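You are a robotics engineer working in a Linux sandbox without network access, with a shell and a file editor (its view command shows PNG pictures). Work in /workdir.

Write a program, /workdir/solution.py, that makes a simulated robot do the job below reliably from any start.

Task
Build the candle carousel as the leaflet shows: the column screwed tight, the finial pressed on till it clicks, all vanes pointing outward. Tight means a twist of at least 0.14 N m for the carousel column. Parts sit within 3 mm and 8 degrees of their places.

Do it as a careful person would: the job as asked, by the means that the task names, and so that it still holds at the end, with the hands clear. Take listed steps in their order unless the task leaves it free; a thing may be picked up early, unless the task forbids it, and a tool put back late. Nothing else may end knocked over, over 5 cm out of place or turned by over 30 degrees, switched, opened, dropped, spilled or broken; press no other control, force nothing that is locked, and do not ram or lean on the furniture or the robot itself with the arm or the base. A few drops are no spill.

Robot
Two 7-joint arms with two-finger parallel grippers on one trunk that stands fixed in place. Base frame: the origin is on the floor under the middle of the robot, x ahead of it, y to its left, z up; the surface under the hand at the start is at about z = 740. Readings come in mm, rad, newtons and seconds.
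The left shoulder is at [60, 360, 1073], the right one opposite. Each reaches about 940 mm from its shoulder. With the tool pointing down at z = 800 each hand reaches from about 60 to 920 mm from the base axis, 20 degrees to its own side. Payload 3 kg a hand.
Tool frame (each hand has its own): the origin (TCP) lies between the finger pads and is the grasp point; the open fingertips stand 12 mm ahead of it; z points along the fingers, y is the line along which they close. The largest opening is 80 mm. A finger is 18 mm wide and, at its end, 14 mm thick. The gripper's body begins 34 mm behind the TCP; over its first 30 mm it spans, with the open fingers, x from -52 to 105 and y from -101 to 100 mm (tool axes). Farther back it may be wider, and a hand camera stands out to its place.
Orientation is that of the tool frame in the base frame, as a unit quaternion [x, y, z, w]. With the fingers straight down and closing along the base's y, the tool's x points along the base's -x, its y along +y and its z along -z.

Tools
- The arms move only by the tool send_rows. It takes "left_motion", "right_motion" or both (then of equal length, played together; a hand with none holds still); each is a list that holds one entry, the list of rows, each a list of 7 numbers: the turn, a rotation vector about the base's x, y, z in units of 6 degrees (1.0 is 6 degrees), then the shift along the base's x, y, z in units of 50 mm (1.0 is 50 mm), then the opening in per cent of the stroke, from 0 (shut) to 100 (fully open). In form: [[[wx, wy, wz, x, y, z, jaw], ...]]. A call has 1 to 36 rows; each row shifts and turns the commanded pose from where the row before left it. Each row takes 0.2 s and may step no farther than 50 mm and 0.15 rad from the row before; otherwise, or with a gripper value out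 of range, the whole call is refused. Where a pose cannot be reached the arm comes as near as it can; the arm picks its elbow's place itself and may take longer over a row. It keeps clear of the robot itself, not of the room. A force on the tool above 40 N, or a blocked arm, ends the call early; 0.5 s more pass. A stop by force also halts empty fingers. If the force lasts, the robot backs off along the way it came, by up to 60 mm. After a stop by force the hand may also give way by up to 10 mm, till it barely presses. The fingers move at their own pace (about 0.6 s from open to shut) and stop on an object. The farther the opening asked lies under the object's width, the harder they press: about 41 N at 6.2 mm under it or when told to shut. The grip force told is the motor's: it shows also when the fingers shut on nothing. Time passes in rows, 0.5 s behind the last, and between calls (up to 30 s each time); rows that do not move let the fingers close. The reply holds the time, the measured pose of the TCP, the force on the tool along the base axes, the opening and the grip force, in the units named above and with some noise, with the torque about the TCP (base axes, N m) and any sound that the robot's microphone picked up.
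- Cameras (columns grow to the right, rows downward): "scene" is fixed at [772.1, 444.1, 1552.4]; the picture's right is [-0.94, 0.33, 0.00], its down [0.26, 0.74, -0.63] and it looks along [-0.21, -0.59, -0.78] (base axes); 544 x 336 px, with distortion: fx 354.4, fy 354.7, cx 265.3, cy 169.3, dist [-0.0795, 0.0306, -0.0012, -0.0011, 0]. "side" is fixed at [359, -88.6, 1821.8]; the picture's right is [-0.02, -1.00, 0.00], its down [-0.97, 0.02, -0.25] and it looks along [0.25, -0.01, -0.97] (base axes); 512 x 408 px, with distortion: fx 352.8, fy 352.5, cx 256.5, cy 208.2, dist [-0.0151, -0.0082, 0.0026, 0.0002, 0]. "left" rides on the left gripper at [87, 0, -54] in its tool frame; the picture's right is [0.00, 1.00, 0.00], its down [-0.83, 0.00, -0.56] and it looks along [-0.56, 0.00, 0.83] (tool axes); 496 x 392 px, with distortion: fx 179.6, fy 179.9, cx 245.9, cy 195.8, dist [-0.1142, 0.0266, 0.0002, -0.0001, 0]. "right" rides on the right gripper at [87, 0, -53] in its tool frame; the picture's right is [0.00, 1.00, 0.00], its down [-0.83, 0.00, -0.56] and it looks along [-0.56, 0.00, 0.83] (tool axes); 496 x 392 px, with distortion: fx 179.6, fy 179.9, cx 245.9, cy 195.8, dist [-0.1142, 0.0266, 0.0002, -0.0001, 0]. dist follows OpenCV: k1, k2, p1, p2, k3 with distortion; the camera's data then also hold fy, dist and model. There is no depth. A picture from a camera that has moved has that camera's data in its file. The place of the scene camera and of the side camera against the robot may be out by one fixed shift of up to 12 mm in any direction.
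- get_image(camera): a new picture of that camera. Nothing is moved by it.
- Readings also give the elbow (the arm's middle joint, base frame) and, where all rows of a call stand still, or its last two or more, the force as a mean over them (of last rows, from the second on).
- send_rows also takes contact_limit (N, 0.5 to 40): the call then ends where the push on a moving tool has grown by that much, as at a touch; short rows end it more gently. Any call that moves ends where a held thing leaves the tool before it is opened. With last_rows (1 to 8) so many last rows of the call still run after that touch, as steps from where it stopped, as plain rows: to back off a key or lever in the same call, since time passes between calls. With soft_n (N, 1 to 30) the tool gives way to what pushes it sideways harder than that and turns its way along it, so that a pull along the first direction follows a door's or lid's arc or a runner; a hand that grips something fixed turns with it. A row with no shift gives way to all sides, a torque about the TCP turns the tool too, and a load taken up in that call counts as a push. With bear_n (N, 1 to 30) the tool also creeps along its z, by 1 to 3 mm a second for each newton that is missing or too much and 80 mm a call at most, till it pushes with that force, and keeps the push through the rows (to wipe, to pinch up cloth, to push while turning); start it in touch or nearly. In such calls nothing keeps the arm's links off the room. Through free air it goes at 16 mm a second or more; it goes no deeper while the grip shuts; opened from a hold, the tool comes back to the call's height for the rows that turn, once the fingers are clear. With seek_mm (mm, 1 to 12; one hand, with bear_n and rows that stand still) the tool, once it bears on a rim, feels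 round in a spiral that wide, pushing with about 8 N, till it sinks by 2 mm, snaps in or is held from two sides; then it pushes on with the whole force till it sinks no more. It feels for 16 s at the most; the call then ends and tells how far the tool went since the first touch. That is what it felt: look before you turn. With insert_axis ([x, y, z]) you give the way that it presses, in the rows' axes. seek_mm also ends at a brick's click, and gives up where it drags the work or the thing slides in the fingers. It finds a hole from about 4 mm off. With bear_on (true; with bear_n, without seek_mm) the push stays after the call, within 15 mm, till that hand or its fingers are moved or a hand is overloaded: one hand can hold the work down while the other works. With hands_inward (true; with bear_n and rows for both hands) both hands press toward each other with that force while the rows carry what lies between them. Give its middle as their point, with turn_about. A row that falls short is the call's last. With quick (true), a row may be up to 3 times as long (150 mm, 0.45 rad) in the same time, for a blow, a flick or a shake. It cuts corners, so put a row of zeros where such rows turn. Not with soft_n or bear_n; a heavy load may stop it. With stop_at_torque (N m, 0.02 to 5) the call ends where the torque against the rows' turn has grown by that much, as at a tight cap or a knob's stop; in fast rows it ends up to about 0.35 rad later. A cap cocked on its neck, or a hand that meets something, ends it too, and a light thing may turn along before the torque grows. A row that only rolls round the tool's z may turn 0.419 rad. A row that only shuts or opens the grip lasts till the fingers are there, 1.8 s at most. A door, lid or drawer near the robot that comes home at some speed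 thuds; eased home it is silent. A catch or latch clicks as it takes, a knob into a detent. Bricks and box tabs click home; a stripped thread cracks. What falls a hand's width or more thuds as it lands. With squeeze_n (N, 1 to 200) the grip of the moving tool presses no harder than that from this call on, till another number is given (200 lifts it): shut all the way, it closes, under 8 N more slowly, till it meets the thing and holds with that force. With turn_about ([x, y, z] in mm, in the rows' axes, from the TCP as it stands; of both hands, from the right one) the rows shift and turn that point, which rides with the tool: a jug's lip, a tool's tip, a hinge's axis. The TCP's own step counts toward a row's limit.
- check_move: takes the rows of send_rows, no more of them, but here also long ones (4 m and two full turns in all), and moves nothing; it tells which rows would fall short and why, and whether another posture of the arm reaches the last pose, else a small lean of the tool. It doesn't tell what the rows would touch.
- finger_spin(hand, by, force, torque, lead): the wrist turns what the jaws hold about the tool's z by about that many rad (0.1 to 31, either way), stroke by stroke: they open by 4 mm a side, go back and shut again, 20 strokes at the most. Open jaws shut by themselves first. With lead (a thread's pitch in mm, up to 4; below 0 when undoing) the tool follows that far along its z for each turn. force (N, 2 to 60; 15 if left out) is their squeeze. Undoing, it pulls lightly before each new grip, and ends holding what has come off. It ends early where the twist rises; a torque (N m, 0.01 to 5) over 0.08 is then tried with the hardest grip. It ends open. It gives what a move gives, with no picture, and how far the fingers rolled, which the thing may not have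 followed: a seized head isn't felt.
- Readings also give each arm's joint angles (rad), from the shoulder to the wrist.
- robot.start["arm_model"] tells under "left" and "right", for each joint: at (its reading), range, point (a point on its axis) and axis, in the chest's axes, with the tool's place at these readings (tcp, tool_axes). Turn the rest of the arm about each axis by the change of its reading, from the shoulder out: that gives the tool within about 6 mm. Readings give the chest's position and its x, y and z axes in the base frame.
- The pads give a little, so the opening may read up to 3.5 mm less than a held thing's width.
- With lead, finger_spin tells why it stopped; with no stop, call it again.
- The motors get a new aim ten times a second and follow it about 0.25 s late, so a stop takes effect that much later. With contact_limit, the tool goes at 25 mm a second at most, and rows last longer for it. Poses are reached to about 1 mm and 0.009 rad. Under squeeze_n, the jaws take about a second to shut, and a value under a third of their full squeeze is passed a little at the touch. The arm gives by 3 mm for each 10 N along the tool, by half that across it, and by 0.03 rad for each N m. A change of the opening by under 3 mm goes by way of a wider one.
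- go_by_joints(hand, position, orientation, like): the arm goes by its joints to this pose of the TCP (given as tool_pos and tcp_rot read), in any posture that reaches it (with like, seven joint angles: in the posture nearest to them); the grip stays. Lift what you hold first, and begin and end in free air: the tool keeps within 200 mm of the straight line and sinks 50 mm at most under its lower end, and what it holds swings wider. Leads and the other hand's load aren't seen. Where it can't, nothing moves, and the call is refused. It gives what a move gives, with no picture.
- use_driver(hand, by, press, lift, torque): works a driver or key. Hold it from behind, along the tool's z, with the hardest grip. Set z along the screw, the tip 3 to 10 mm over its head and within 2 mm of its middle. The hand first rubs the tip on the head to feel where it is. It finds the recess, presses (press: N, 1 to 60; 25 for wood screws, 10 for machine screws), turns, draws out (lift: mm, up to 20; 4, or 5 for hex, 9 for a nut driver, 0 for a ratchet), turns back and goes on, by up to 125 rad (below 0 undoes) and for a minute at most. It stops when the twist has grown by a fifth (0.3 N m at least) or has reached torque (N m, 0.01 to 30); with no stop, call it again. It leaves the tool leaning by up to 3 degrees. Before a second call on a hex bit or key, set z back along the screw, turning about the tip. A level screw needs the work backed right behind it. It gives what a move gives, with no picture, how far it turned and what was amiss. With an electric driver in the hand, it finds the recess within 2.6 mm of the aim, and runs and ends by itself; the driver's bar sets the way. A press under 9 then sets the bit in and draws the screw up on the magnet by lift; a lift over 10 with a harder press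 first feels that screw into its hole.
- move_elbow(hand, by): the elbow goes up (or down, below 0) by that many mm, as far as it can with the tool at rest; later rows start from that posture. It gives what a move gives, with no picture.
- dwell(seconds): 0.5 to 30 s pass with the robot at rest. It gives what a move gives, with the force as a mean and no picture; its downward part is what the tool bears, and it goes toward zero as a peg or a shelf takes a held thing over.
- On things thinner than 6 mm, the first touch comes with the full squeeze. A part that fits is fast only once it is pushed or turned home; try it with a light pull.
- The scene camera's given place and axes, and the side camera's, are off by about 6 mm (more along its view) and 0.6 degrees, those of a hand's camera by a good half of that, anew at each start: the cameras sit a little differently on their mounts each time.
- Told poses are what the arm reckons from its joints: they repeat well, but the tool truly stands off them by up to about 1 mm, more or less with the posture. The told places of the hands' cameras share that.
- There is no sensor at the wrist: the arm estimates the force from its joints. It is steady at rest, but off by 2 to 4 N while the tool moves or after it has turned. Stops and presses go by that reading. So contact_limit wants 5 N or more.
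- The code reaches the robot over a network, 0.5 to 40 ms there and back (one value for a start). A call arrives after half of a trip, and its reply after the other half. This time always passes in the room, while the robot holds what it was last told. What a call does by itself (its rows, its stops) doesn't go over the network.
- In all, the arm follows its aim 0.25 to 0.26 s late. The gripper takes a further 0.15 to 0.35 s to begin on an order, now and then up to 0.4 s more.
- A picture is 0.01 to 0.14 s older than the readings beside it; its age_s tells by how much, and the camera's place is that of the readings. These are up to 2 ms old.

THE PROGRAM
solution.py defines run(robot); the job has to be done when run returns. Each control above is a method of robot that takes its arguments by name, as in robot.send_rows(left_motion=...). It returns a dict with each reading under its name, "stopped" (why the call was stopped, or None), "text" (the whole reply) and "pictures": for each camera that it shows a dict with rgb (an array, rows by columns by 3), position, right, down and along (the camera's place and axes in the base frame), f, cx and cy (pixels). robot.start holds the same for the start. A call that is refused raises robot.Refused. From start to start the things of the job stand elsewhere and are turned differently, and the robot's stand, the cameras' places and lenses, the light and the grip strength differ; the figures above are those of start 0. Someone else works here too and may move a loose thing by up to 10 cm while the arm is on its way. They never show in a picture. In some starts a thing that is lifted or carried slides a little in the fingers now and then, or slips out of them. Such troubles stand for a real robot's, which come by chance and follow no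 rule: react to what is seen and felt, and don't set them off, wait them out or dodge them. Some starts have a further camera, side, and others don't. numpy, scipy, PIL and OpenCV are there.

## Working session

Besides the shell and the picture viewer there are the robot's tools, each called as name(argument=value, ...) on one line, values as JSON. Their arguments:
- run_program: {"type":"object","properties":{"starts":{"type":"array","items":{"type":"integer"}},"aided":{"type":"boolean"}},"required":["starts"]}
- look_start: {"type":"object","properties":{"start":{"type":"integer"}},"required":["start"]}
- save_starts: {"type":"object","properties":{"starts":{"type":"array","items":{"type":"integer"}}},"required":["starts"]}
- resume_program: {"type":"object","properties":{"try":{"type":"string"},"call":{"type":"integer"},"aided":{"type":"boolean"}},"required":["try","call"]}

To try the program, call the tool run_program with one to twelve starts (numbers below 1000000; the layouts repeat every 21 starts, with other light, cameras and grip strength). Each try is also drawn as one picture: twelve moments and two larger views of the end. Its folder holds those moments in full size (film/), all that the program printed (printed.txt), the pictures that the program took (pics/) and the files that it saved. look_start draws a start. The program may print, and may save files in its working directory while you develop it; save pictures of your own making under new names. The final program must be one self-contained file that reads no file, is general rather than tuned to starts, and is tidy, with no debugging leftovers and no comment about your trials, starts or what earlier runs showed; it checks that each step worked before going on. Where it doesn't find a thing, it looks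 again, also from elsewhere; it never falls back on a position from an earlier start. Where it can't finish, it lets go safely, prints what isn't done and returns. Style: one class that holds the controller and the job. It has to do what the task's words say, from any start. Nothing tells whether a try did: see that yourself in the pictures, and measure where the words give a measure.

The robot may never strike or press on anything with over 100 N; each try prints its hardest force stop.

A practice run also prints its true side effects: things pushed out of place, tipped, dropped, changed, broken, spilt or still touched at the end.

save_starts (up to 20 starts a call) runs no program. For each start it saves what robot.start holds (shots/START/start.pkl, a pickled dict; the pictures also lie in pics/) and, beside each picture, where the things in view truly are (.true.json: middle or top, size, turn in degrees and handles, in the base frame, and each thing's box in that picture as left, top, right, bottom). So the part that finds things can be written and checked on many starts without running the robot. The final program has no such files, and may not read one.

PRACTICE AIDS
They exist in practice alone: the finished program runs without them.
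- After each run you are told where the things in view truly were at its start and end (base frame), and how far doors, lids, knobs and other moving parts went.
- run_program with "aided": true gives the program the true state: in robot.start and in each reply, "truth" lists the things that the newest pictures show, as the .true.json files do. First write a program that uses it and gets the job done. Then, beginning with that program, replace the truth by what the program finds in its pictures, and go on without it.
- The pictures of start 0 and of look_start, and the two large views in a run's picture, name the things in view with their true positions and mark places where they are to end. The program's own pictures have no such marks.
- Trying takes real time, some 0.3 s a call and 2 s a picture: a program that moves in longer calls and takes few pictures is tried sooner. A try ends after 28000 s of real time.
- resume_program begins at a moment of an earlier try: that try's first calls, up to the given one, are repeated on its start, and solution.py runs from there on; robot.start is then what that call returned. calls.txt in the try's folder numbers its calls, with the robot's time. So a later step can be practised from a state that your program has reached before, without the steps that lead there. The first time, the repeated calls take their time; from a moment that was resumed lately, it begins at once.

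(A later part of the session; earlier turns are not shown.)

```bash
cd /workdir && cat src/20_vision*
```

```text
    # ------------------------------------------------------------------ vision

    def develop(self, hand, picture):
        """A picture with its camera's true place and with what may stand in its way."""
        axes = np.transpose([picture[key] for key in ("right", "down", "along")])
        tool = self.pose(hand)
        tool[:3, :3] = Rotation.from_matrix(axes @ CAMERA_MOUNT[:3, :3].T).as_matrix()
        other = OTHER[hand]
        blinds = [(tool, solid(box(*part.T), 100)) for part in gripper(self.opening(hand))[:5]]
        blinds += [(self.pose(other), solid(box(*part.T), 100)) for part in gripper(self.opening(other))]
        rgb = np.float32(picture["rgb"] / 255)
        return Record(hand=hand, rgb=rgb, tints=tints(rgb), tool=tool, blinds=blinds,
                      pose=tool @ self.camera[hand], dist=picture["dist"],
                      focal=np.array([picture["f"], picture["fy"]]), centre=np.array([picture["cx"], picture["cy"]]))

    def look(self, hand):
        return self.develop(hand, self.call("get_image", camera=hand)["pictures"][hand])

    def calibrate(self, hand, view):
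        """Find how the camera sits on its mount from where it sees the hand's own dark pads."""
        half = self.opening(hand) / 2
        sides = np.array([[1, 1, 1], [1, -1, 1]])[:, None]
        on = [(9, 7.5, -3), (9, 7.5, 2), (9, 7.5, 8), (9, 3, 8), (-6, 3, -4.5), (-6, 7, -4.5), (0, 7, -4.5)]
        beside = [(9, 11, -3), (9, 11, 2), (9, 11, 8), (9, 4, 13), (9, 7, 13), (-10, 4, -6.5), (-10, 7, -6.5)]
        trials = box(np.arange(-8, 9), np.arange(-8, 9), np.arange(-12, 13, 2))
        light = np.log(cv2.GaussianBlur(view.rgb.mean(2), (0, 0), 1) + 0.04)
        dark, bright = (sample(light, project(view, apply(view.tool, trials[:, None] + (
            (points + half * Y) * sides).reshape(-1, 3)))).mean(1) for points in (on, beside))
        edges = [((x, y, z), Y, X, X) for x, z in ((7.3, 11), (-9, -5.08)) for y in np.linspace(3.5, 7, 5)]
        edges += [((9, 9.3, z), Z, X, X) for z in np.linspace(-3, 7, 10)]
        edges = np.array(edges, float) + [half * Y, 0 * Y, 0 * Y, 0 * Y]
        edges = np.concatenate([edges, edges * [1, -1, 1]])
        pads = Record(contrast="table", solids=[], edges=edges, owner=np.zeros(len(edges)),
                      tinted=np.zeros(len(edges), bool), middle=np.zeros(3), fold=1)
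        seen = Record(kind=pads, pose=view.tool @ shift(trials[np.argmax(bright - dark)]))
        self.fit(seen, [Record(**{**vars(view), "blinds": []})], [9, 9, 9, 1e-5, 1e-5, 1e-5], (3, 2, 1.5, 1.5))
        self.camera[hand] = shift(-apply(inverse(view.tool), seen.pose[:3, 3])) @ self.camera[hand]

    def square_cameras(self, views, things):
        """Turn each camera about its pads until all views agree on where the things stand."""
        slopes, errors = [np.eye(6) * 60], [np.zeros(6)]
        for thing in things:
            pose, rows = thing.pose, []
            for view in views:
                self.fit(thing, [view], RESTING, (4, 2, 1.5))
                middle = apply(thing.pose, thing.kind.middle)
                ray = middle - view.pose[:3, 3]
                if self.judge(thing, [view]).score > 0.6 and unit(ray)[2] < -0.6:
                    swing = np.cross(view.tool[:3, :3].T, middle - view.tool[:3, 3])
                    swing = (swing - swing[:, 2:] * ray / ray[2])[:, :2].T
                    rows.append(np.c_[swing * (view.hand == "left"), swing * (view.hand == "right"), -middle[:2]])
                thing.pose = pose
            if rows:
                rows = np.vstack(rows - np.mean(rows, axis=0))
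                slopes.append(rows[:, :6])
                errors.append(rows[:, 6])
        slopes, errors = np.vstack(slopes), np.concatenate(errors)
        turns = least_squares(lambda x: slopes @ x / 400 - errors, np.zeros(6), loss="soft_l1", f_scale=0.5).x / 400
        for hand, rotation in zip(HANDS, turns.reshape(2, 3)):
            self.camera[hand] = turn(rotation) @ self.camera[hand]
        for view in views:
            view.pose = view.tool @ self.camera[view.hand]

    def blinds(self, view, ignored):
        return view.blinds + [(thing.pose, part) for thing in self.things if thing is not ignored
                              for part in thing.kind.solids]

    def in_sight(self, view, points, ignored=None):
        pixels = project(view, points)
        seen = np.all((pixels > 4) & (pixels < np.array(view.rgb.shape[1::-1]) - 5), 1)
        for pose, part in self.blinds(view, ignored):
            if seen.any():
                back = inverse(pose)
                seen[seen] = ~screened(apply(back, view.pose[:3, 3]), apply(back, points[seen]), part, 0.5)
        return seen

    def edges(self, thing, view):
        """The thing's edges that the view shows, with normals in the picture that point outward."""
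        kind, eye = thing.kind, apply(inverse(thing.pose), view.pose[:3, 3])
        points, tangents, first, second = np.moveaxis(kind.edges, 1, 0)
        rays = unit(eye - points)
        facing = np.sum(rays * first, 1), np.sum(rays * second, 1)
        outline = facing[0] * facing[1] <= 0
        sharp = (np.sum(first * second, 1) < 0.6) | (kind.owner >= len(kind.solids))
        shown = outline | (sharp & (np.minimum(*facing) > 0.2))
        for i, part in enumerate(kind.solids):
            others = shown & (kind.owner != i)
            shown[others] = ~screened(eye, points[others] + 0.3 * rays[others], part, -0.1)
            if i in kind.owner[kind.tinted]:
                outline[others] &= ~screened(eye, points[others] - 200 * rays[others], part, -0.1)
        outline &= kind.tinted
        expected = np.sum(shown & outline)
        shown[shown] = self.in_sight(view, apply(thing.pose, points[shown] + 2 * rays[shown]), thing)
        outward = np.cross(tangents, rays)
        tangents = tangents * np.where(np.sum(outward * (first + second), 1) < 0, -1, 1)[:, None]
        points, ahead = apply(thing.pose, points[shown]), apply(thing.pose, (points + 0.1 * tangents)[shown])
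        pixels = project(view, points)
        normals = unit(project(view, ahead) - pixels)[:, ::-1] * [-1, 1]
        return Record(points=points, pixels=pixels, normals=normals, outline=outline[shown], expected=expected,
                      marked=kind.owner[shown] >= len(kind.solids))

    def fit(self, thing, views, slack, reaches=(6, 6, 3, 3, 1.5, 1.5), axes=np.eye(3)):
        """Move a thing's pose until its edges lie on those of the pictures.

        slack tells how far it may shift along and turn about each of the axes.
        """
        scale = np.kron(np.eye(2), axes) * slack
        gone, across = np.zeros(6), thing.pose[:3, 1]
        for reach in reaches:
            middle = apply(thing.pose, thing.kind.middle)
            rows = [np.zeros((0, 7))]
            for view in views:
                edges = self.edges(thing, view)
                if len(edges.points):
                    offset, contrast = strongest_edges(view, edges, reach, thing.kind.contrast)
                    moved = project(view, edges.points[:, None] + 0.1 * np.eye(3)) - edges.pixels[:, None]
                    slope = 10 * np.sum(moved * edges.normals[:, None], 2)
                    slope = np.c_[slope, np.cross(edges.points - middle, slope)] @ scale
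                    rows.append(np.c_[slope, offset][contrast > 0.08])
            slopes, offsets, step = np.vstack(rows)[:, :6], np.vstack(rows)[:, 6], np.zeros(6)
            for width in (reach, reach / 2, reach / 3, reach / 4, reach / 4):
                weights = 1 / (width ** 2 + (offsets - slopes @ step) ** 2) / 4
                step = np.linalg.solve(slopes.T @ (slopes * weights[:, None]) + np.eye(6),
                                       slopes.T @ (weights * offsets) - gone)
            gone += step
            move, rotation = (scale @ step).reshape(2, 3)
            thing.pose = shift(middle + move) @ turn(rotation) @ shift(-middle) @ thing.pose
        if thing.kind.fold == 0:
            thing.pose = frame(thing.pose[:3, 3], thing.pose[:3, 2], across)

    def judge(self, thing, views):
        """How well the pictures bear a pose out: by colour, by edges, and by the marks alone."""
        colour, edge, marked, expected = [], [], [], []
        for view in views:
            edges = self.edges(thing, view)
            expected.append(edges.expected)
            if len(edges.points):
                pixels, normals = edges.pixels[edges.outline], edges.normals[edges.outline]
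                tint = view.tints[thing.kind.contrast]
                colour += list(ramp(sample(tint, pixels - 1.2 * normals) - sample(tint, pixels + 2.2 * normals), 0, 1))
                offset, contrast = strongest_edges(view, edges, 1.5, thing.kind.contrast)
                found = ramp(contrast, 0.04, 0.2) * (1 - ramp(np.abs(offset), 0.3, 1.2))
                edge += list(found[edges.outline])
                marked += list(found[edges.marked])
        count = max(len(colour), 0.5 * max(expected), 1)
        return Record(colour=sum(colour) / count, edge=sum(edge) / count, marks=sum(marked) / max(len(marked), 10),
                      score=(sum(colour) + sum(edge)) / count / 2)

    def covered(self, view, things=()):
        """The pixels taken up by the hands and by the given things."""
        mask = np.zeros(view.rgb.shape[:2], np.uint8)
        for pose, part in view.blinds + [(thing.pose, part) for thing in things for part in thing.kind.solids]:
            points = part.corners
            if len(points) == 8:
                points = np.linspace(points[:, None], points[None], 17).reshape(-1, 3)
            points = apply(pose, points)
            points = points[unit(points - view.pose[:3, 3]) @ view.pose[:3, 2] > 0.3]
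            if len(points) > 2:
                cv2.fillConvexPoly(mask, cv2.convexHull(np.int32(project(view, points) * 8)), 1, shift=3)
        return cv2.dilate(mask, np.ones((3, 3), np.uint8)) > 0

    def beyond_table(self, view):
        """The pixels whose rays miss the table."""
        height, width = view.rgb.shape[:2]
        spots = onto_level(view, box(np.arange(4, height, 8), np.arange(4, width, 8), [0])[:, 1::-1], TABLE)
        missed = KDTree(self.table).query(spots)[0].reshape(len(range(4, height, 8)), -1) > 10
        return cv2.resize(np.float32(missed), (width, height)) > 0.5

    def misfit(self, kind, poses, fields):
        """A rough cost for many poses: the corners should lie in the colour, the outermost on its border."""
        points = np.einsum("nij,kj->nki", poses[:, :3, :3], kind.core) + poses[:, None, :3, 3]
        total = np.maximum(0, TABLE - 2 - points[..., 2].min(1)) / 5
        for view, field in fields:
            pixels = project(view, points).astype(np.float32)
            outside, inside, hidden = np.moveaxis(sample(field, pixels, 1.0), -1, 0)
            extreme = np.argmax(pixels @ COMPASS, 1)
            loose = np.take_along_axis((inside + outside) * (1 - hidden), extreme, 1).mean(1)
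            total = total + ((outside - 0.7) * (1 - hidden)).mean(1) + loose
        return total

    def clues(self, kind, views, area, tumbled):
        """Where unexplained colour of a kind may stand in the area, and each view's distances to its borders."""
        rest = np.mean([apply(rest, kind.middle)[2] for rest in kind.rests])
        heights = TABLE + (np.arange(6, 190, 6) if tumbled else np.array([rest]))
        fields, seeds = [], [np.zeros((0, 3))]
        for view in views:
            alike = [thing for thing in self.things if thing.kind.tint == kind.tint or thing.kind is LEAFLET]
            hidden = self.covered(view, alike) | self.beyond_table(view)
            mask = (view.tints[kind.tint] > 0.5) & ~hidden
            mask &= ~(self.covered(view, self.loose(BASE)) & (view.tints["brown"] > 0.1))
            pixels = np.argwhere(cv2.blur(np.float32(mask), (3, 3)) > 0.6)[::2, ::-1]
            if not len(pixels):
                continue
            spots = np.vstack([onto_level(view, pixels, height) for height in heights])
            seeds.append(spots[area(spots)])
            if len(seeds[-1]):
                size = 0.15 * kind.size * view.focal[0] / np.median(norm(seeds[-1] - view.pose[:3, 3]))
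                outside, inside = (np.minimum(cv2.distanceTransform(np.uint8(side), cv2.DIST_L2, 3) / size, 1)
                                   for side in (~(mask | hidden), mask))
                fields.append((view, np.dstack([outside, inside, np.float32(hidden)])))
        seeds = thin(np.vstack(seeds), kind.size / (12 if tumbled else 6))
        if tumbled and len(seeds):
            outside, _, hidden = np.moveaxis([sample(field, project(view, seeds), 1.0) for view, field in fields], -1, 0)
            seeds = seeds[(np.sum((outside < 0.1) & (hidden < 0.5), 0) > 1) & (np.max(outside * (1 - hidden), 0) < 0.4)]
        return seeds, fields

    def discover(self, kind, views, area, tumbled, misses):
        """A new thing of a kind where area(points) holds, or None. Unless tumbled, it rests on the table.

        Poor matches are added to misses, and their places aren't tried again.
        """
        seeds, fields = self.clues(kind, views, area, tumbled)
        for _ in range(12 - len(misses)):
            for miss in misses:
                seeds = seeds[norm(seeds[:, :2] - miss.seed[:2]) > kind.size / 3]
            if not len(seeds):
                break
            thing = self.best_match(kind, seeds, fields, tumbled)
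            middle = apply(thing.pose, kind.middle)
            known = any(norm(apply(other.pose, kind.middle) - middle) < 10 for other in self.things if other.kind is kind)
            if known or not area(middle) or apply(thing.pose, kind.corners)[:, 2].min() < TABLE - 4:
                thing.score = 0.0
            if thing.score > PLAUSIBLE:
                return thing
            misses.append(thing)
        return None

    def best_match(self, kind, seeds, fields, tumbled):
        """Try many poses about the most promising seed, improve them by chance steps, and fit the best."""
        if tumbled:
            places = seeds[self.random.integers(len(seeds), size=6000)]
            poses = np.tile(np.eye(4), (len(places), 1, 1))
            poses[:, :3, :3] = Rotation.random(len(places), self.random).as_matrix()
            poses[:, :3, 3] = places - poses[:, :3, :3] @ kind.middle
        else:
            rests = np.array([turn(Z * yaw) @ rest for rest in kind.rests
                              for yaw in (deg(np.arange(0, 360, 20)) if kind.fold in (1, 2) else [0])])
            rests[:, :2, 3] = -(rests[:, :2, :3] @ kind.middle)
            places = np.repeat(seeds * [1, 1, 0] + TABLE * Z, len(rests), 0)
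            poses = np.tile(rests, (len(seeds), 1, 1))
            poses[:, :3, 3] += places
        costs = self.misfit(kind, poses, fields)
        first = np.argmin(costs)
        guess = apply(poses[first], kind.core)
        fields = sorted(fields, key=lambda pair: (sample(pair[1], project(pair[0], guess), 1.0)[:, 2].mean() - 1)
                        / norm(pair[0].pose[:3, 3] - places[first]))[:4]
        near = norm(places - places[first]) < 0.5 * kind.size
        poses = poses[near][np.argsort(costs[near])[:240]]
        freedom = np.ones(6) if tumbled else np.array([1, 1, 0, 0, 0, 1.0])
        poses = self.climb(lambda trials: self.misfit(kind, trials, fields), poses, kind.middle,
                           freedom * np.repeat([0.05 * kind.size, 0.25], 3), 2 if tumbled else 1)
        views, matches = [view for view, _ in fields], []
        for pose in poses:
            if len(matches) < 4 and all(apart(kind, pose, match.first) > 0.12 * kind.size for match in matches):
                match = Record(kind=kind, pose=pose, first=pose, seed=places[first], tumbled=tumbled)
                self.fit(match, views, FREE if tumbled else RESTING, (4, 3, 2, 1.5))
                match.score = self.judge(match, views).score
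                matches.append(match)
        best = max(matches, key=lambda match: match.score)
        self.try_reversed(best, views, FREE if tumbled else RESTING)
        if tumbled and kind.fold != 1:
            level = Record(**vars(best))
            level.pose = shift(apply(best.pose, kind.middle) - kind.middle)
            self.fit(level, views, UPRIGHT, (4, 3, 2, 1.5))
            level.score = self.judge(level, views).score
            best = level if level.score > best.score - 0.03 else best
        return best

    def try_reversed(self, thing, views, slack):
        """A vane looks much the same with tenon and top exchanged; turn it over if that fits better."""
        if thing.kind is not VANE or (thing.pose[2, 2] > 0.99 and slack is not FREE):
            return False
        pose, score = thing.pose, self.judge(thing, views).score
        thing.pose = pose @ shift(0, 0, 48) @ turn(X * np.pi)
        self.fit(thing, views, slack, (4, 3, 2, 1.5))
        other = self.judge(thing, views).score
        if other > score and apply(thing.pose, VANE.corners)[:, 2].min() > TABLE - 4:
            thing.score = other
            return True
        thing.pose = pose
        return False

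    def climb(self, cost, poses, pivot, stride, effort):
        """Lower the cost of poses by ever smaller chance steps, dropping the worse ones; the best come first."""
        for keep, size in ((240, 1), (120, 0.8), (60, 0.6), (40, 0.45), (24, 0.3), (16, 0.2), (16, 0.1)):
            poses = poses[np.argsort(cost(poses))[:keep]]
            for _ in range(effort):
                steps = self.random.normal(size=(len(poses), 720 * effort // keep, 6)) * size * stride
                steps[:, 0] = 0
                trials, steps = np.repeat(poses, steps.shape[1], 0), steps.reshape(-1, 6)
                trials[:, :3, 3] += trials[:, :3, :3] @ pivot + steps[:, :3]
                trials[:, :3, :3] = Rotation.from_rotvec(steps[:, 3:]).as_matrix() @ trials[:, :3, :3]
                trials[:, :3, 3] -= trials[:, :3, :3] @ pivot
                best = np.argmin(cost(trials).reshape(len(poses), -1), 1)
                poses = trials.reshape(len(poses), -1, 4, 4)[np.arange(len(poses)), best]
        return poses[np.argsort(cost(poses))]

    def find_leaflet(self, views):
        """Find the standing leaflet by its three rows of three pictures on blank paper."""
        layers = [np.dstack([np.log(cv2.GaussianBlur(view.rgb.min(2), (0, 0), 1.5) + 0.04), np.float32(~self.covered(view))])
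                  for view in views]
        pattern = PRINTS[:, None] + np.outer([0, -12, 12, -56, 56], Y)

        def cost(poses):
            points = np.einsum("nij,pkj->npki", poses[:, :3, :3], pattern) + poses[:, None, None, :3, 3]
            total, count = 0, 0
            for view, layer in zip(views, layers):
                light, seen = np.moveaxis(sample(layer, project(view, points)), -1, 0)
                contrast = np.tanh(2 * (light[..., 3:].min(2) - light[..., :3].mean(2)))
                total, count = total + np.sum(contrast * seen.min(2), 1), count + np.sum(seen.min(2), 1)
            return -total / (count + 8)

        poses = np.array([shift(x, y, TABLE) @ turn(Z * yaw) for x, y, yaw in
                          box(np.arange(600, 1050, 18), np.arange(-600, 400, 18), deg([-12, 0, 12]))])
        pose = self.climb(cost, poses, np.zeros(3), [10, 10, 0, 0, 0, 0.06], 1)[0]
        return Record(kind=LEAFLET, pose=pose, score=-cost(pose[None])[0])


    def map_table(self, views):
        """Note the table's extent; returns points in all that stands on it, where no view sees through to the table."""
        grid = box(np.arange(200, 1100, 10), np.arange(-900, 700, 10), TABLE + np.array([0, 10, 30, 50, 70]))
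        grid, votes = grid.reshape(90, 160, 5, 3), 0
        for view in views:
            table = cv2.morphologyEx(view.tints["table"], cv2.MORPH_OPEN, np.ones((11, 11), np.uint8))
            free = np.float32(~self.covered(view))
            votes = votes + sample(np.dstack([table * free, free]), project(view, grid))
        clear, seen = np.moveaxis(votes, -1, 0)
        _, labels = cv2.connectedComponents(np.uint8(clear[..., 0] > 0.5 * seen[..., 0] + 0.1))
        cells = np.argwhere(labels == np.argmax(np.bincount(labels[labels > 0])))
        table = cv2.fillConvexPoly(np.zeros(labels.shape, np.uint8), cv2.convexHull(np.int32(cells[:, ::-1])), 1)
        table = cv2.erode(table, np.ones((5, 5), np.uint8), borderValue=0) > 0
        self.table = grid[table, 0]
        filled = np.logical_and.accumulate((clear < 0.5) & (seen > 1.5), axis=2) & table[..., None]
        return grid[:, :, 1:][filled[..., 1:]]
```

```bash
cd /workdir && cat src/30_plan* src/40_find*
```

```text
    # ---------------------------------------------------------------- planning

    def obstacles(self, hand, *ignored, alone=False):
        """Points on all that a hand must keep off; the other hand is among them unless alone."""
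        points = [apply(thing.pose, thing.kind.skin) for thing in without(self.things, self.held[hand], *ignored)]
        points += [apply(leaflet.pose, WALL) for leaflet in self.loose(LEAFLET)]
        if not alone:
            points.append(apply(self.pose(OTHER[hand]), gripper_skin(self.opening(OTHER[hand]))))
        return np.vstack(points + [self.clutter])

    def load(self, hand):
        """What the hand holds, as boxes in the tool frame."""
        if not self.held[hand]:
            return None
        parts = [apply(inverse(self.held[hand].hold), part.corners) for part in self.held[hand].kind.solids]
        return np.array([[corners.min(0), corners.max(0)] for corners in parts])

    def arm_gap(self, hand, joints, points):
        """The room left round the forearm and the wrist."""
        tool, pivots, axes = self.forward(hand, joints)
        forearm = np.linspace(pivots[3], pivots[4], 7)[2:, None] + np.outer([-55, 0, 55], axes[5])
        centres = np.vstack([forearm.reshape(-1, 3), apply(tool, [-200 * Z, -235 * Z])])
        points = points[points[:, 2] > centres[:, 2].min() - 100]
        return min(norm(points[:, None] - centres).min(initial=200), centres[:, 2].min() - TABLE) - 58

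    def choose(self, hand, options, points, further=None, margin=0):
        """The best option whose tool pose the hand can reach from its hover without touching anything, or None.

        further(option) gives what an option costs later on, or None where it leads nowhere. After setbacks in a row
        the costs are blurred, so that the same choice isn't made again.
        """
        def guess(option):
            blur = 0.2 * np.clip(self.streak - 1, 0, 4) * self.random.normal()
            return option.cost + blur + 0.15 * norm(difference(self.aim[hand], option.tool)[1])

        near = [option for option in options if max(norm(apply(pose, -207 * Z) - self.shoulder(hand))
                                                    for pose in (option.tool, option.hover)) < REACH]
        best, successes = None, 0
        for cost, option in sorted(((guess(option), option) for option in near), key=lambda pair: pair[0]):
            if best and (cost + 0.3 > best.total or successes > 7):
                break
            fingers, body = np.min([gaps(pose, option.opening, points)
                                    for pose in np.linspace(option.tool, option.hover, 3)], 0)
            cost += 0.25 * max(0, 4 - fingers) + 0.08 * max(0, 15 - body)
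            if fingers < 0 or body < margin or (best and cost + 0.3 > best.total):
                continue
            for joints in self.postures(hand, option.tool):
                hovering = self.solve(hand, option.hover, joints)
                if hovering is not None and min(self.arm_gap(hand, posture, points) for posture in (joints, hovering)) > 0:
                    later = further(option) if further else 0
                    if later is not None:
                        total = cost + later + self.strain(hand, joints)
                        successes += 1
                        if not best or total < best.total:
                            best = Record(**vars(option), joints=hovering, posture=joints, total=total)
                    break
        return best

    def detours(self, hand, pose, posture, floor):
        """Stops above and beside a tool pose, each with its joint angles."""
        inward = heading(self.shoulder(hand) - pose[:3, 3])
        asides = [0 * Z, -70 * pose[:3, 2], -160 * pose[:3, 2]] + [90 * bearing(inward + deg(90 * k)) for k in range(4)]
        for aside, height in itertools.product(asides, {0, max(0, floor - pose[2, 3]), 40, 90, 150, 220, 300}):
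            stop = shift(aside + height * Z) @ pose
            if norm(aside) + height > 10 and stop[2, 3] < 1200 and (joints := self.solve(hand, stop, posture)) is not None:
                yield stop, joints

    def route(self, hand, goal, joints, floor, margin):
        """The stops of a short clear way by the joints to a goal, or None. It rather keeps above floor."""
        points, load = self.obstacles(hand), self.load(hand)
        stops = [(self.aim[hand], self.joints(hand)), (goal, joints)]

        def room(posture):
            tool = self.forward(hand, posture)[0]
            return tool[:3, 3], min(*gaps(tool, self.opening(hand), points, load, TABLE + 10),
                                    self.arm_gap(hand, posture, points))

        def free(posture):
            point, gap = room(posture)
            return gap > min(margin, *(spare - 1.5 + margin * norm(point - place) / 100 for place, spare in tight))

        def clear(start, end):
            count = np.abs(end[1] - start[1]).max() / 0.05 + norm(end[0][:3, 3] - start[0][:3, 3]) / 20
            return all(map(free, self.random.permutation(np.linspace(start[1], end[1], int(count) + 2))))

        tight = [room(posture) for _, posture in stops]
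        home = fingers_down(PARKING[hand])
        extra = [stop for end in stops for stop in self.detours(hand, *end, floor)] + [(home, self.postures(hand, home)[0])]
        stops += [stop for stop in extra if free(stop[1])]
        places, postures = np.array([pose[:3, 3] for pose, _ in stops]), np.array([posture for _, posture in stops])
        ways, swings = places[:, None] - places, np.abs(postures[:, None] - postures).max(2)
        sweeps = np.clip(norm(ways[..., :2]) / 100 + np.maximum(0, swings - 0.8), 0, 3)
        costs = 1 + swings / 2 + norm(ways) / 300 + sweeps * np.maximum(0, floor - np.minimum.outer(*[places[:, 2]] * 2)) / 25
        passed = set()
        for _ in range(300):
            following = dijkstra(costs, indices=1, return_predecessors=True)[1]
            path = [0]
            while path[-1] not in (1, -9999):
                path.append(following[path[-1]])
            if path[-1] != 1:
                break
            for one, other in zip(path, path[1:]):
                if (one, other) not in passed and not clear(stops[one], stops[other]):
                    costs[one, other] = costs[other, one] = np.inf
                    costs[[stop for stop in (one, other) if stop > 1]] += 0.2
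                    break
                passed.add((one, other))
            else:
                return [stops[stop] for stop in path[1:]]
        return None

    def travel(self, hand, goal, joints, floor=TABLE + 75):
        """Go round all that is known to a goal; where no way is found or the robot refuses it, try another."""
        for higher, margin in ((0, 15), (90, 8), (200, 3)):
            if norm(goal[:3, 3] - self.aim[hand][:3, 3]) < 2 and np.abs(joints - self.joints(hand)).max() < 0.05:
                return
            stops = self.route(hand, goal, joints, floor + higher, margin)
            if stops and all(self.swing(hand, *stop) for stop in stops):
                return
        raise RuntimeError(f"the {hand} hand has no clear way")

    def is_parked(self, hand):
        return norm(self.aim[hand][:3, 3] - PARKING[hand]) < 20

    def park(self, hand):
        if not self.is_parked(hand):
            goal = fingers_down(PARKING[hand])
            self.travel(hand, goal, self.postures(hand, goal)[0])

    def free_spots(self):
        """A few roomy places on the table that both hands reach, away from the carousel: (cost, point)."""
        spots = self.table[(self.table[:, 0] > 370) & (self.table[:, 0] < 720)]
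        known = [apply(thing.pose, thing.kind.skin) for thing in without(self.things, *self.held.values())]
        room = KDTree(np.vstack(known + [self.clutter])[:, :2]).query(spots[:, :2])[0]
        far = np.max([norm(spots[:, :2] - self.shoulder(hand)[:2]) for hand in HANDS], 0)
        costs = (np.maximum(0, 85 - room) / 15 + np.maximum(0, far - 660) / 60
                 + np.maximum(0, 290 - norm(spots - self.base.thing.pose[:3, 3])) / 60 + (room < 45) * 99)
        found = []
        while len(found) < 5 and costs.min() < 99:
            found.append((costs.min(), spots[np.argmin(costs)]))
            costs[norm(spots - found[-1][1]) < 70] = 99
        return found

    # --------------------------------------------------- knowing where things are

    def riders(self, thing):
        """The parts that are mounted on a thing, and those on them."""
        direct = [place.thing for place in self.places if place.thing and place.on.thing is thing]
        return direct + [rider for part in direct for rider in self.riders(part)]

    def shove(self, thing, pose):
        """Note a thing's new pose, for all that it bears and for the hand that holds it."""
        change = pose @ inverse(thing.pose)
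        for part in [thing] + self.riders(thing):
            part.pose = change @ part.pose
        for hand in HANDS:
            if self.held[hand] is thing:
                thing.hold = inverse(pose) @ self.pose(hand)

    def loose(self, *kinds):
        mounted = [place.thing for place in self.places]
        return [thing for thing in without(self.things, *mounted) if any(thing.kind is kind for kind in kinds)]

    def slack(self, thing):
        """How a thing that lies still may be off its believed pose."""
        if thing.tumbled or any(thing is held for held in self.held.values()):
            return FREE
        mounted = any(place.thing is thing for place in self.places)
        if mounted and thing.kind is COLUMN:
            return UPRIGHT
        return ROCKING if thing.kind is VANE or (mounted and thing.kind is HUB) else RESTING

    def glimpse(self, thing, views, slack):
        """Refine a thing's pose; returns whether it is there, in the last view too."""
        before = thing.pose
        self.fit(thing, views, slack)
        score = min(self.judge(thing, views).score, self.judge(thing, views[-1:]).score + 0.1)
        found, thing.pose = thing.pose, before
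        if score > PLAUSIBLE:
            self.shove(thing, found)
        return score > PLAUSIBLE

    def locate(self, thing, views, slack):
        if not self.glimpse(thing, views, slack):
            thing.score = 0.0
            raise RuntimeError(f"the {thing.kind.name} isn't where it was")

    def orient(self, thing, views, most=180):
        """Turn a round thing, by so many degrees at most, until its openings and what it bears agree with the views."""
        start, riders = thing.pose, [part for part in self.riders(thing) if part.kind is HOLDER or part.kind is VANE]
        views = sorted(views, key=lambda view: -len(self.edges(thing, view).points))[:3]

        def agreement(angle):
            self.shove(thing, start @ turn(Z * angle))
            return (self.judge(thing, views).marks + sum(self.judge(part, views).colour for part in riders)
                    - 0.02 * abs(angle))

        most = min(most, 180 if riders else 180 // thing.kind.fold)
        self.shove(thing, start @ turn(Z * max(deg(np.arange(-most, most, 3)), key=agreement)))
        self.glimpse(thing, sorted(views, key=lambda view: self.judge(thing, [view]).score), self.slack(thing))

    def overview(self, stations, twist):
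        views = []
        for hand, x, y, yaw in stations:
            self.park(OTHER[hand])
            goal = viewpoint(np.array([x, y, 1130.0]), 0, deg(yaw) + twist, deg(68))
            for joints in self.postures(hand, goal)[:1]:
                self.travel(hand, goal, joints, floor=1030)
                views.append(self.look(hand))
        return views

    def lacking(self, kind):
        """How many parts of a kind are still to be found."""
        wanted = sum(place.kind is kind and not place.thing for place in self.places) if kind.grasps else 1
        return wanted - len(self.loose(kind))

    def gather(self, kind, views):
        """Find the things of a kind that are lacking; failing that, note where they may be."""
        def area(points):
            return (np.abs(points[..., 0] - 630) < 380) & (points[..., 1] < 340)

        doubtful = []
        for tumbled in (False, True) if kind.grasps else (False,):
            misses = []
            while self.lacking(kind) > 0 and (thing := self.discover(kind, views, area, tumbled, misses)):
                self.things.append(thing)
            doubtful += misses
        for thing in sorted(doubtful, key=lambda thing: -thing.score):
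            middles = [apply(other.pose, kind.middle) for other in [thing] + self.loose(kind)]
            if self.lacking(kind) > 0 and thing.score > 0.25 and np.sum(norm(middles - middles[0]) < 40) == 1:
                self.things.append(thing)

    def explain_clutter(self):
        known = KDTree(np.vstack([apply(thing.pose, thing.kind.skin)[:, :2] for thing in self.things]))
        self.clutter = self.clutter[known.query(self.clutter[:, :2])[0] > 30]

    def survey(self, twist=0.0):
        """Look over the whole table and find all the parts that aren't mounted yet."""
        views = self.overview(NEAR_VIEWS, twist)
        self.things = without(self.things, *self.loose(LEAFLET)) + [self.find_leaflet(views)]
        views += self.overview(FAR_VIEWS, twist)
        self.clutter = self.map_table(views)
        parts = HUB, COLUMN, HOLDER, TEALIGHT, FINIAL
        self.things = without(self.things, *self.loose(*parts, VANE))
        for kind in (BASE, RACK, *parts):
            self.gather(kind, views)
        if not self.base.thing:
            if not self.loose(BASE):
                raise RuntimeError("the base isn't in sight")
            self.square_cameras(views, self.loose(BASE, HUB, HOLDER, TEALIGHT))
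            for thing in self.loose(BASE, RACK, *parts):
                self.fit(thing, views, FREE if thing.tumbled else RESTING)
                thing.score = self.judge(thing, views).score
            self.orient(self.loose(BASE)[0], views)
            self.base.thing = self.loose(BASE)[0]
        self.gather(VANE, views)
        self.explain_clutter()

    def peer(self, thing, earlier):
        """Look at a thing's place from close by, from another side than in the earlier views."""
        place = apply(thing.pose, thing.kind.middle)
        top = max(apply(part.pose, part.kind.corners)[:, 2].max() for part in [thing] + self.riders(thing))
        distance = 190 + 1.2 * (top - place[2])
        hand = "left" if place[1] > 60 else "right"
        self.park(OTHER[hand])
        options, around = [], place + box([-20, 20], [-20, 20], [5])
        for yaw, elevation, farther in itertools.product(deg(np.arange(0, 360, 30)), deg([56, 72, 42]), (0, 70, 150)):
            tool = viewpoint(place, distance + farther, yaw, elevation)
            eye = (tool @ CAMERA_MOUNT)[:3, 3]
            alike = max([unit(eye - place) @ unit(view.pose[:3, 3] - place) for view in earlier], default=0)
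            hidden = np.any([screened(apply(inverse(other.pose), eye), apply(inverse(other.pose), around), part, 0)
                             for other in without(self.things, thing, *self.riders(thing))
                             if norm(other.pose[:3, 3] - place) < 300 for part in other.kind.solids] + [around[:, 0] < 0], 0)
            options.append(Record(tool=tool, hover=tool, opening=self.opening(hand),
                                  cost=farther / 100 + abs(elevation - 1) + 12 * max(0, alike - 0.7) + 3 * hidden.mean()))
        option = self.choose(hand, options, self.obstacles(hand), margin=15)
        if not option:
            raise RuntimeError(f"there is no view of the {thing.kind.name}")
        self.travel(hand, option.tool, option.joints, floor=top + 40)
        return self.look(hand)

    def search(self, thing):
        """Look for a thing round its last place, from ever more sides; returns the views, or None if it isn't there."""
        place, views, best = apply(thing.pose, thing.kind.middle), [self.peer(thing, [])], None

        def area(points):
            return norm(points[..., :2] - place[:2]) < 190

        while len(views) < 4 and not (best and best.score > SURE):
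            views.append(self.peer(thing, views))
            known, self.things = self.things, without(self.things, thing)
            matches = [best] if best else []
            matches.append(same := Record(kind=thing.kind, pose=thing.pose, tumbled=thing.tumbled))
            self.fit(same, views, self.slack(thing))
            same.score = self.judge(same, views).score
            self.things = without(self.things, *self.riders(thing))
            for tumbled in (False, True) if thing.kind is not BASE else (False,):
                if max(match.score for match in matches) < SURE + 0.1:
                    matches += filter(None, [self.discover(thing.kind, views, area, tumbled, [])])
            self.things = known
            best = max(matches, key=lambda match: match.score - 0.04 * match.tumbled)
        if best.score < PLAUSIBLE:
            return None
        if thing.kind is BASE:
            best.pose[:3, :3] = thing.pose[:3, :3]
        self.shove(thing, best.pose)
        thing.score, thing.tumbled = max(best.score, SURE), best.tumbled
        self.explain_clutter()
        return views

    def find_carousel(self):
        """Find the base again with all that is on it, and how it and the hub are turned."""
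        views = self.search(self.base.thing)
        if not views:
            raise RuntimeError("the base isn't in sight")
        self.orient(self.base.thing, views)
        for place in self.places:
            if place.thing and place.kind is HUB:
                self.orient(place.thing, views)
        for place in reversed(self.places):
            if place.thing and place.thing.score < PLAUSIBLE:
                place.thing.score = 1.0
                if not self.riders(place.thing) and not self.sits(place, views, self.slack(place.thing)):
                    self.vacate(place)

    def audit(self):
        """Look the finished carousel over from several sides; what isn't seen in its place counts as loose."""
        unseen = [place for place in self.places if not self.riders(place.thing)]
        hub, views = unseen[-1].on.thing, []
        while unseen and len(views) < 5:
            views.append(self.peer(hub, views))
            if len(views) > 1:
                self.orient(hub, views, most=30)
                unseen = [place for place in unseen if not any(self.sits(place, [view], HELD_DOWN) for view in views)]
        for place in unseen:
            self.vacate(place)
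        return not unseen

    def sits(self, place, views, slack):
        return self.glimpse(place.thing, views, slack) and self.is_seated(place.thing, place)

    def vacate(self, place):
        place.thing.score, place.thing.tumbled, place.thing = 0.0, True, None
        place.on.thing.score = 0.0

    def next_part(self, kind):
        """A loose part whose pose is sure; one that is in doubt is looked for first, as it may be in the way."""
        for attempt in range(4):
            for thing in self.loose(kind):
                if thing.score < SURE and not self.search(thing):
                    self.things = without(self.things, thing)
            if self.loose(kind):
                break
            self.survey(twist=0.5 * attempt)
        if not self.loose(kind):
            raise RuntimeError(f"no {kind.name} is in sight")
        return min(self.loose(kind), key=lambda thing: norm(thing.pose[:2, 3] - self.base.thing.pose[:2, 3]))
```

```bash
cd /workdir && cat src/50_handle*
```

```text
    # ---------------------------------------------------------------- handling

    def glance(self, hand, *offsets):
        """Pictures from where the hand is and from the offsets (tool axes) that are free."""
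        start, points, views = self.aim[hand], self.obstacles(hand), [self.look(hand)]
        for offset in offsets:
            goal = start @ shift(offset)
            joints = self.solve(hand, goal, self.joints(hand))
            if (joints is not None and self.arm_gap(hand, joints, points) > 0
                    and min(gaps(goal, self.opening(hand), points, self.load(hand))) > 3):
                self.line(hand, goal)
                views.append(self.look(hand))
        return views

    def grasp_options(self, thing, grasps):
        options = []
        for grasp in grasps:
            tool = thing.pose @ grasp.pose
            options.append(Record(grasp=grasp, tool=tool, hover=tool @ shift(0, 0, -55), opening=grasp.opening,
                                  cost=grasp.cost + np.arccos(np.clip(-tool[2, 2], -1, 1))))
        return options

    def close_in(self, hand, thing, grasp):
        """From the hover, measure a thing and bring the fingers round it; returns how the hand is off the grasp.

        Returns None where the thing has shifted meanwhile.
        """
        slack = self.slack(thing)
        views = self.glance(hand, *([(0, 35, -10), (0, -35, -10)] if slack is FREE else []))
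        self.locate(thing, views, slack)
        if not self.held[OTHER[hand]] and self.try_reversed(thing, views, slack):
            raise RuntimeError(f"the {thing.kind.name} lies the other way round")
        self.line(hand, thing.pose @ grasp.pose @ shift(0, 0, -45))
        touched = self.line(hand, thing.pose @ grasp.pose @ shift(0, 0, -4), 25, contact_limit=7)
        for _ in range(3):
            touched = self.line(hand, thing.pose @ grasp.pose, 8, contact_limit=7) or touched
            views.append(self.look(hand))
            if not self.glimpse(thing, views, slack):
                return None
            off = inverse(thing.pose @ grasp.pose) @ self.pose(hand)
            if np.all(np.abs(off[:3, 3]) < [1.2, 1.5, 1.5]) or (touched and abs(off[1, 3]) > 3):
                break
        return off if norm(off[:3, 3]) < 4 else None

    def take(self, hand, thing, option):
        """Go to a thing and grip it."""
        grasp = option.grasp
        self.grip(hand, grasp.opening)
        self.travel(hand, option.hover, option.joints)
        self.busy[hand] = True
        for _ in range(2):
            if (off := self.close_in(hand, thing, grasp)) is not None:
                break
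            self.line(hand, self.aim[hand] @ shift(0, 0, -55), 100)
        else:
            thing.score = 0.0
            raise RuntimeError(f"the fingers don't get round the {thing.kind.name}")
        self.grip(hand, 0)
        if not grasp.width - 6 < self.opening(hand) < grasp.width + 6:
            thing.score = 0.0
            raise RuntimeError(f"the grip on the {thing.kind.name} is {self.opening(hand):.0f} mm wide")
        thing.grasp = grasp
        thing.hold = grasp.pose @ shift(off[0, 3], 0, off[2, 3]) @ turn(Y * np.arcsin(off[0, 2]))
        self.held[hand], self.held[OTHER[hand]] = thing, None

    def lose(self, hand):
        thing, self.held[hand] = self.held[hand], None
        thing.pose = shift(0, 0, TABLE - apply(thing.pose, thing.kind.corners)[:, 2].min()) @ thing.pose
        thing.score, thing.tumbled = 0.0, True
        return thing

    def check_hold(self, hand):
        """See that the hand still holds its thing, and whether that has slid or turned in the fingers."""
        thing, view = self.held[hand], self.look(hand)
        if self.opening(hand) < 0.6 * thing.grasp.width:
            raise RuntimeError(f"the {self.lose(hand).kind.name} slipped out")
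        before = view.tool @ inverse(thing.hold)

        def match(way, length, slack, handicap):
            thing.pose = shift(way * length) @ before
            self.fit(thing, [view], slack, axes=frame(np.zeros(3), way, view.tool[:3, 1])[:3, :3])
            return self.judge(thing, [view]).score - handicap, thing.pose

        ahead, across = view.tool[:3, 2], view.tool[:3, 1]
        matches = [match(ahead, 0, [0.15, 0.1, 0.1, 0.003, 0.003, 0.003], 0)]
        for slack, handicap in (([0.15, 0.1, 4, 0.003, 0.003, 0.003], 0.05), ([0.5, 0.1, 4, 0.003, 0.2, 0.003], 0.1)):
            if max(score for score, _ in matches) < 0.8:
                matches += [match(way, length, slack, handicap) for length in (0, 3, 6, 9)
                            for way in (ahead, unit(across * across[2] - Z))]
        score, pose = max(matches, key=lambda pair: pair[0])
        thing.pose = self.pose(hand) @ inverse(inverse(pose) @ view.tool if score > PLAUSIBLE else thing.hold)
        self.shove(thing, thing.pose)

    def pick(self, hand, thing, option):
        self.park(OTHER[hand])
        self.take(hand, thing, option)
        if self.line(hand, shift(0, 0, 25) @ self.aim[hand], 40, contact_limit=15):
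            self.let_go(hand, 5)
            thing.score = 0.0
            raise RuntimeError(f"the {thing.kind.name} is caught")

    def let_go(self, hand, play, back=55):
        """Stop pressing, open the fingers by play on each side, and draw back."""
        if norm(self.pose(hand)[:3, 3] - self.aim[hand][:3, 3]) > 1:
            self.line(hand, self.pose(hand), 20)
        self.held[hand] = None
        self.grip(hand, min(80, self.opening(hand) + 2 + 2 * play))
        self.line(hand, self.aim[hand] @ shift(0, 0, -back), 100)
        self.busy[hand] = False

    def put_down(self, hand):
        """Lay what the hand holds on a free spot, in its usual way of resting if that can be."""
        thing = self.held[hand]
        as_held = frame(np.zeros(3), thing.pose[:3, 2], thing.pose[:3, 1])
        options = []
        for cost, attitude in [(0, rest) for rest in thing.kind.rests[:2]] + [(4, as_held)]:
            middle, bottom = apply(attitude, thing.kind.middle), apply(attitude, thing.kind.corners)[:, 2].min()
            for (crowding, spot), yaw in itertools.product(self.free_spots(), deg(np.arange(0, 360, 30))):
                tool = shift(spot) @ turn(Z * yaw) @ shift(-middle[0], -middle[1], 2 - bottom) @ attitude @ thing.hold
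                options.append(Record(tool=tool, hover=shift(0, 0, 25) @ tool, opening=self.opening(hand) + 12,
                                      tumbled=cost > 0, cost=cost + crowding + norm(spot - self.aim[hand][:3, 3]) / 500))
        self.park(OTHER[hand])
        option = self.choose(hand, options, self.obstacles(hand))
        if not option:
            raise RuntimeError(f"there is no place to put the {thing.kind.name} down")
        self.travel(hand, option.hover, option.joints)
        self.line(hand, shift(0, 0, -5) @ option.tool, 15, contact_limit=6)
        self.let_go(hand, 5)
        thing.score, thing.tumbled = 0.0, option.tumbled

    def set_aside(self, thing):
        """Move a thing, gripped in any way by either hand, to where it can be taken properly."""
        for hand in sorted(HANDS, key=lambda hand: norm(thing.pose[:3, 3] - self.shoulder(hand))):
            option = self.choose(hand, self.grasp_options(thing, thing.kind.grasps), self.obstacles(hand, alone=True))
            if option:
                self.pick(hand, thing, option)
                return self.put_down(hand)
        thing.score = 0.0
        raise RuntimeError(f"no hand gets at the {thing.kind.name}")

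    def pass_on(self, giver, role):
        """Hand the held thing to the other hand, low over a free part of the table."""
        thing, taker = self.held[giver], OTHER[giver]
        options, spots = [], self.free_spots()
        for grasp in fitting(thing.kind, thing.hold, self.opening(giver), role):
            ways = {giver: thing.hold[:3, 2], taker: grasp.pose[:3, 2]}
            local = frame((thing.hold[:3, 3] + grasp.pose[:3, 3]) / 2, ways["left"] - ways["right"],
                          ways["left"] + ways["right"] + 0.01 * thing.hold[:3, 0])
            for (crowding, spot), height, yaw, roll in itertools.product(spots, (100, 135, 180), (0, -25, 25), (0, -30, 30)):
                pose = frame(spot + height * Z, bearing(deg(yaw - 90)), -Z) @ turn(Z * deg(roll)) @ inverse(local)
                tool, meeting = pose @ thing.hold, pose @ grasp.pose
                options.append(Record(tool=tool, hover=tool @ shift(0, 0, -75), opening=self.opening(giver),
                                      cost=crowding + height / 100 + abs(yaw) / 60 + abs(roll) / 60,
                                      taking=Record(grasp=grasp, tool=meeting, hover=meeting @ shift(0, 0, -65),
                                                    opening=grasp.opening, cost=0)))
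        around = self.obstacles(taker, thing, alone=True)

        def taking(option):
            choice = self.choose(taker, [option.taking], around, margin=20)
            return choice and choice.total

        option = self.choose(giver, options, self.obstacles(giver), taking, margin=20)
        if not option:
            raise RuntimeError(f"the hands find no place to pass the {thing.kind.name}")
        self.travel(giver, option.tool, option.posture)
        self.check_hold(giver)
        option = self.choose(taker, self.grasp_options(thing, [option.taking.grasp]), around)
        if not option:
            raise RuntimeError(f"the {thing.kind.name} has turned away from the {taker} hand")
        self.take(taker, thing, option)
        self.let_go(giver, 7, back=75)
```

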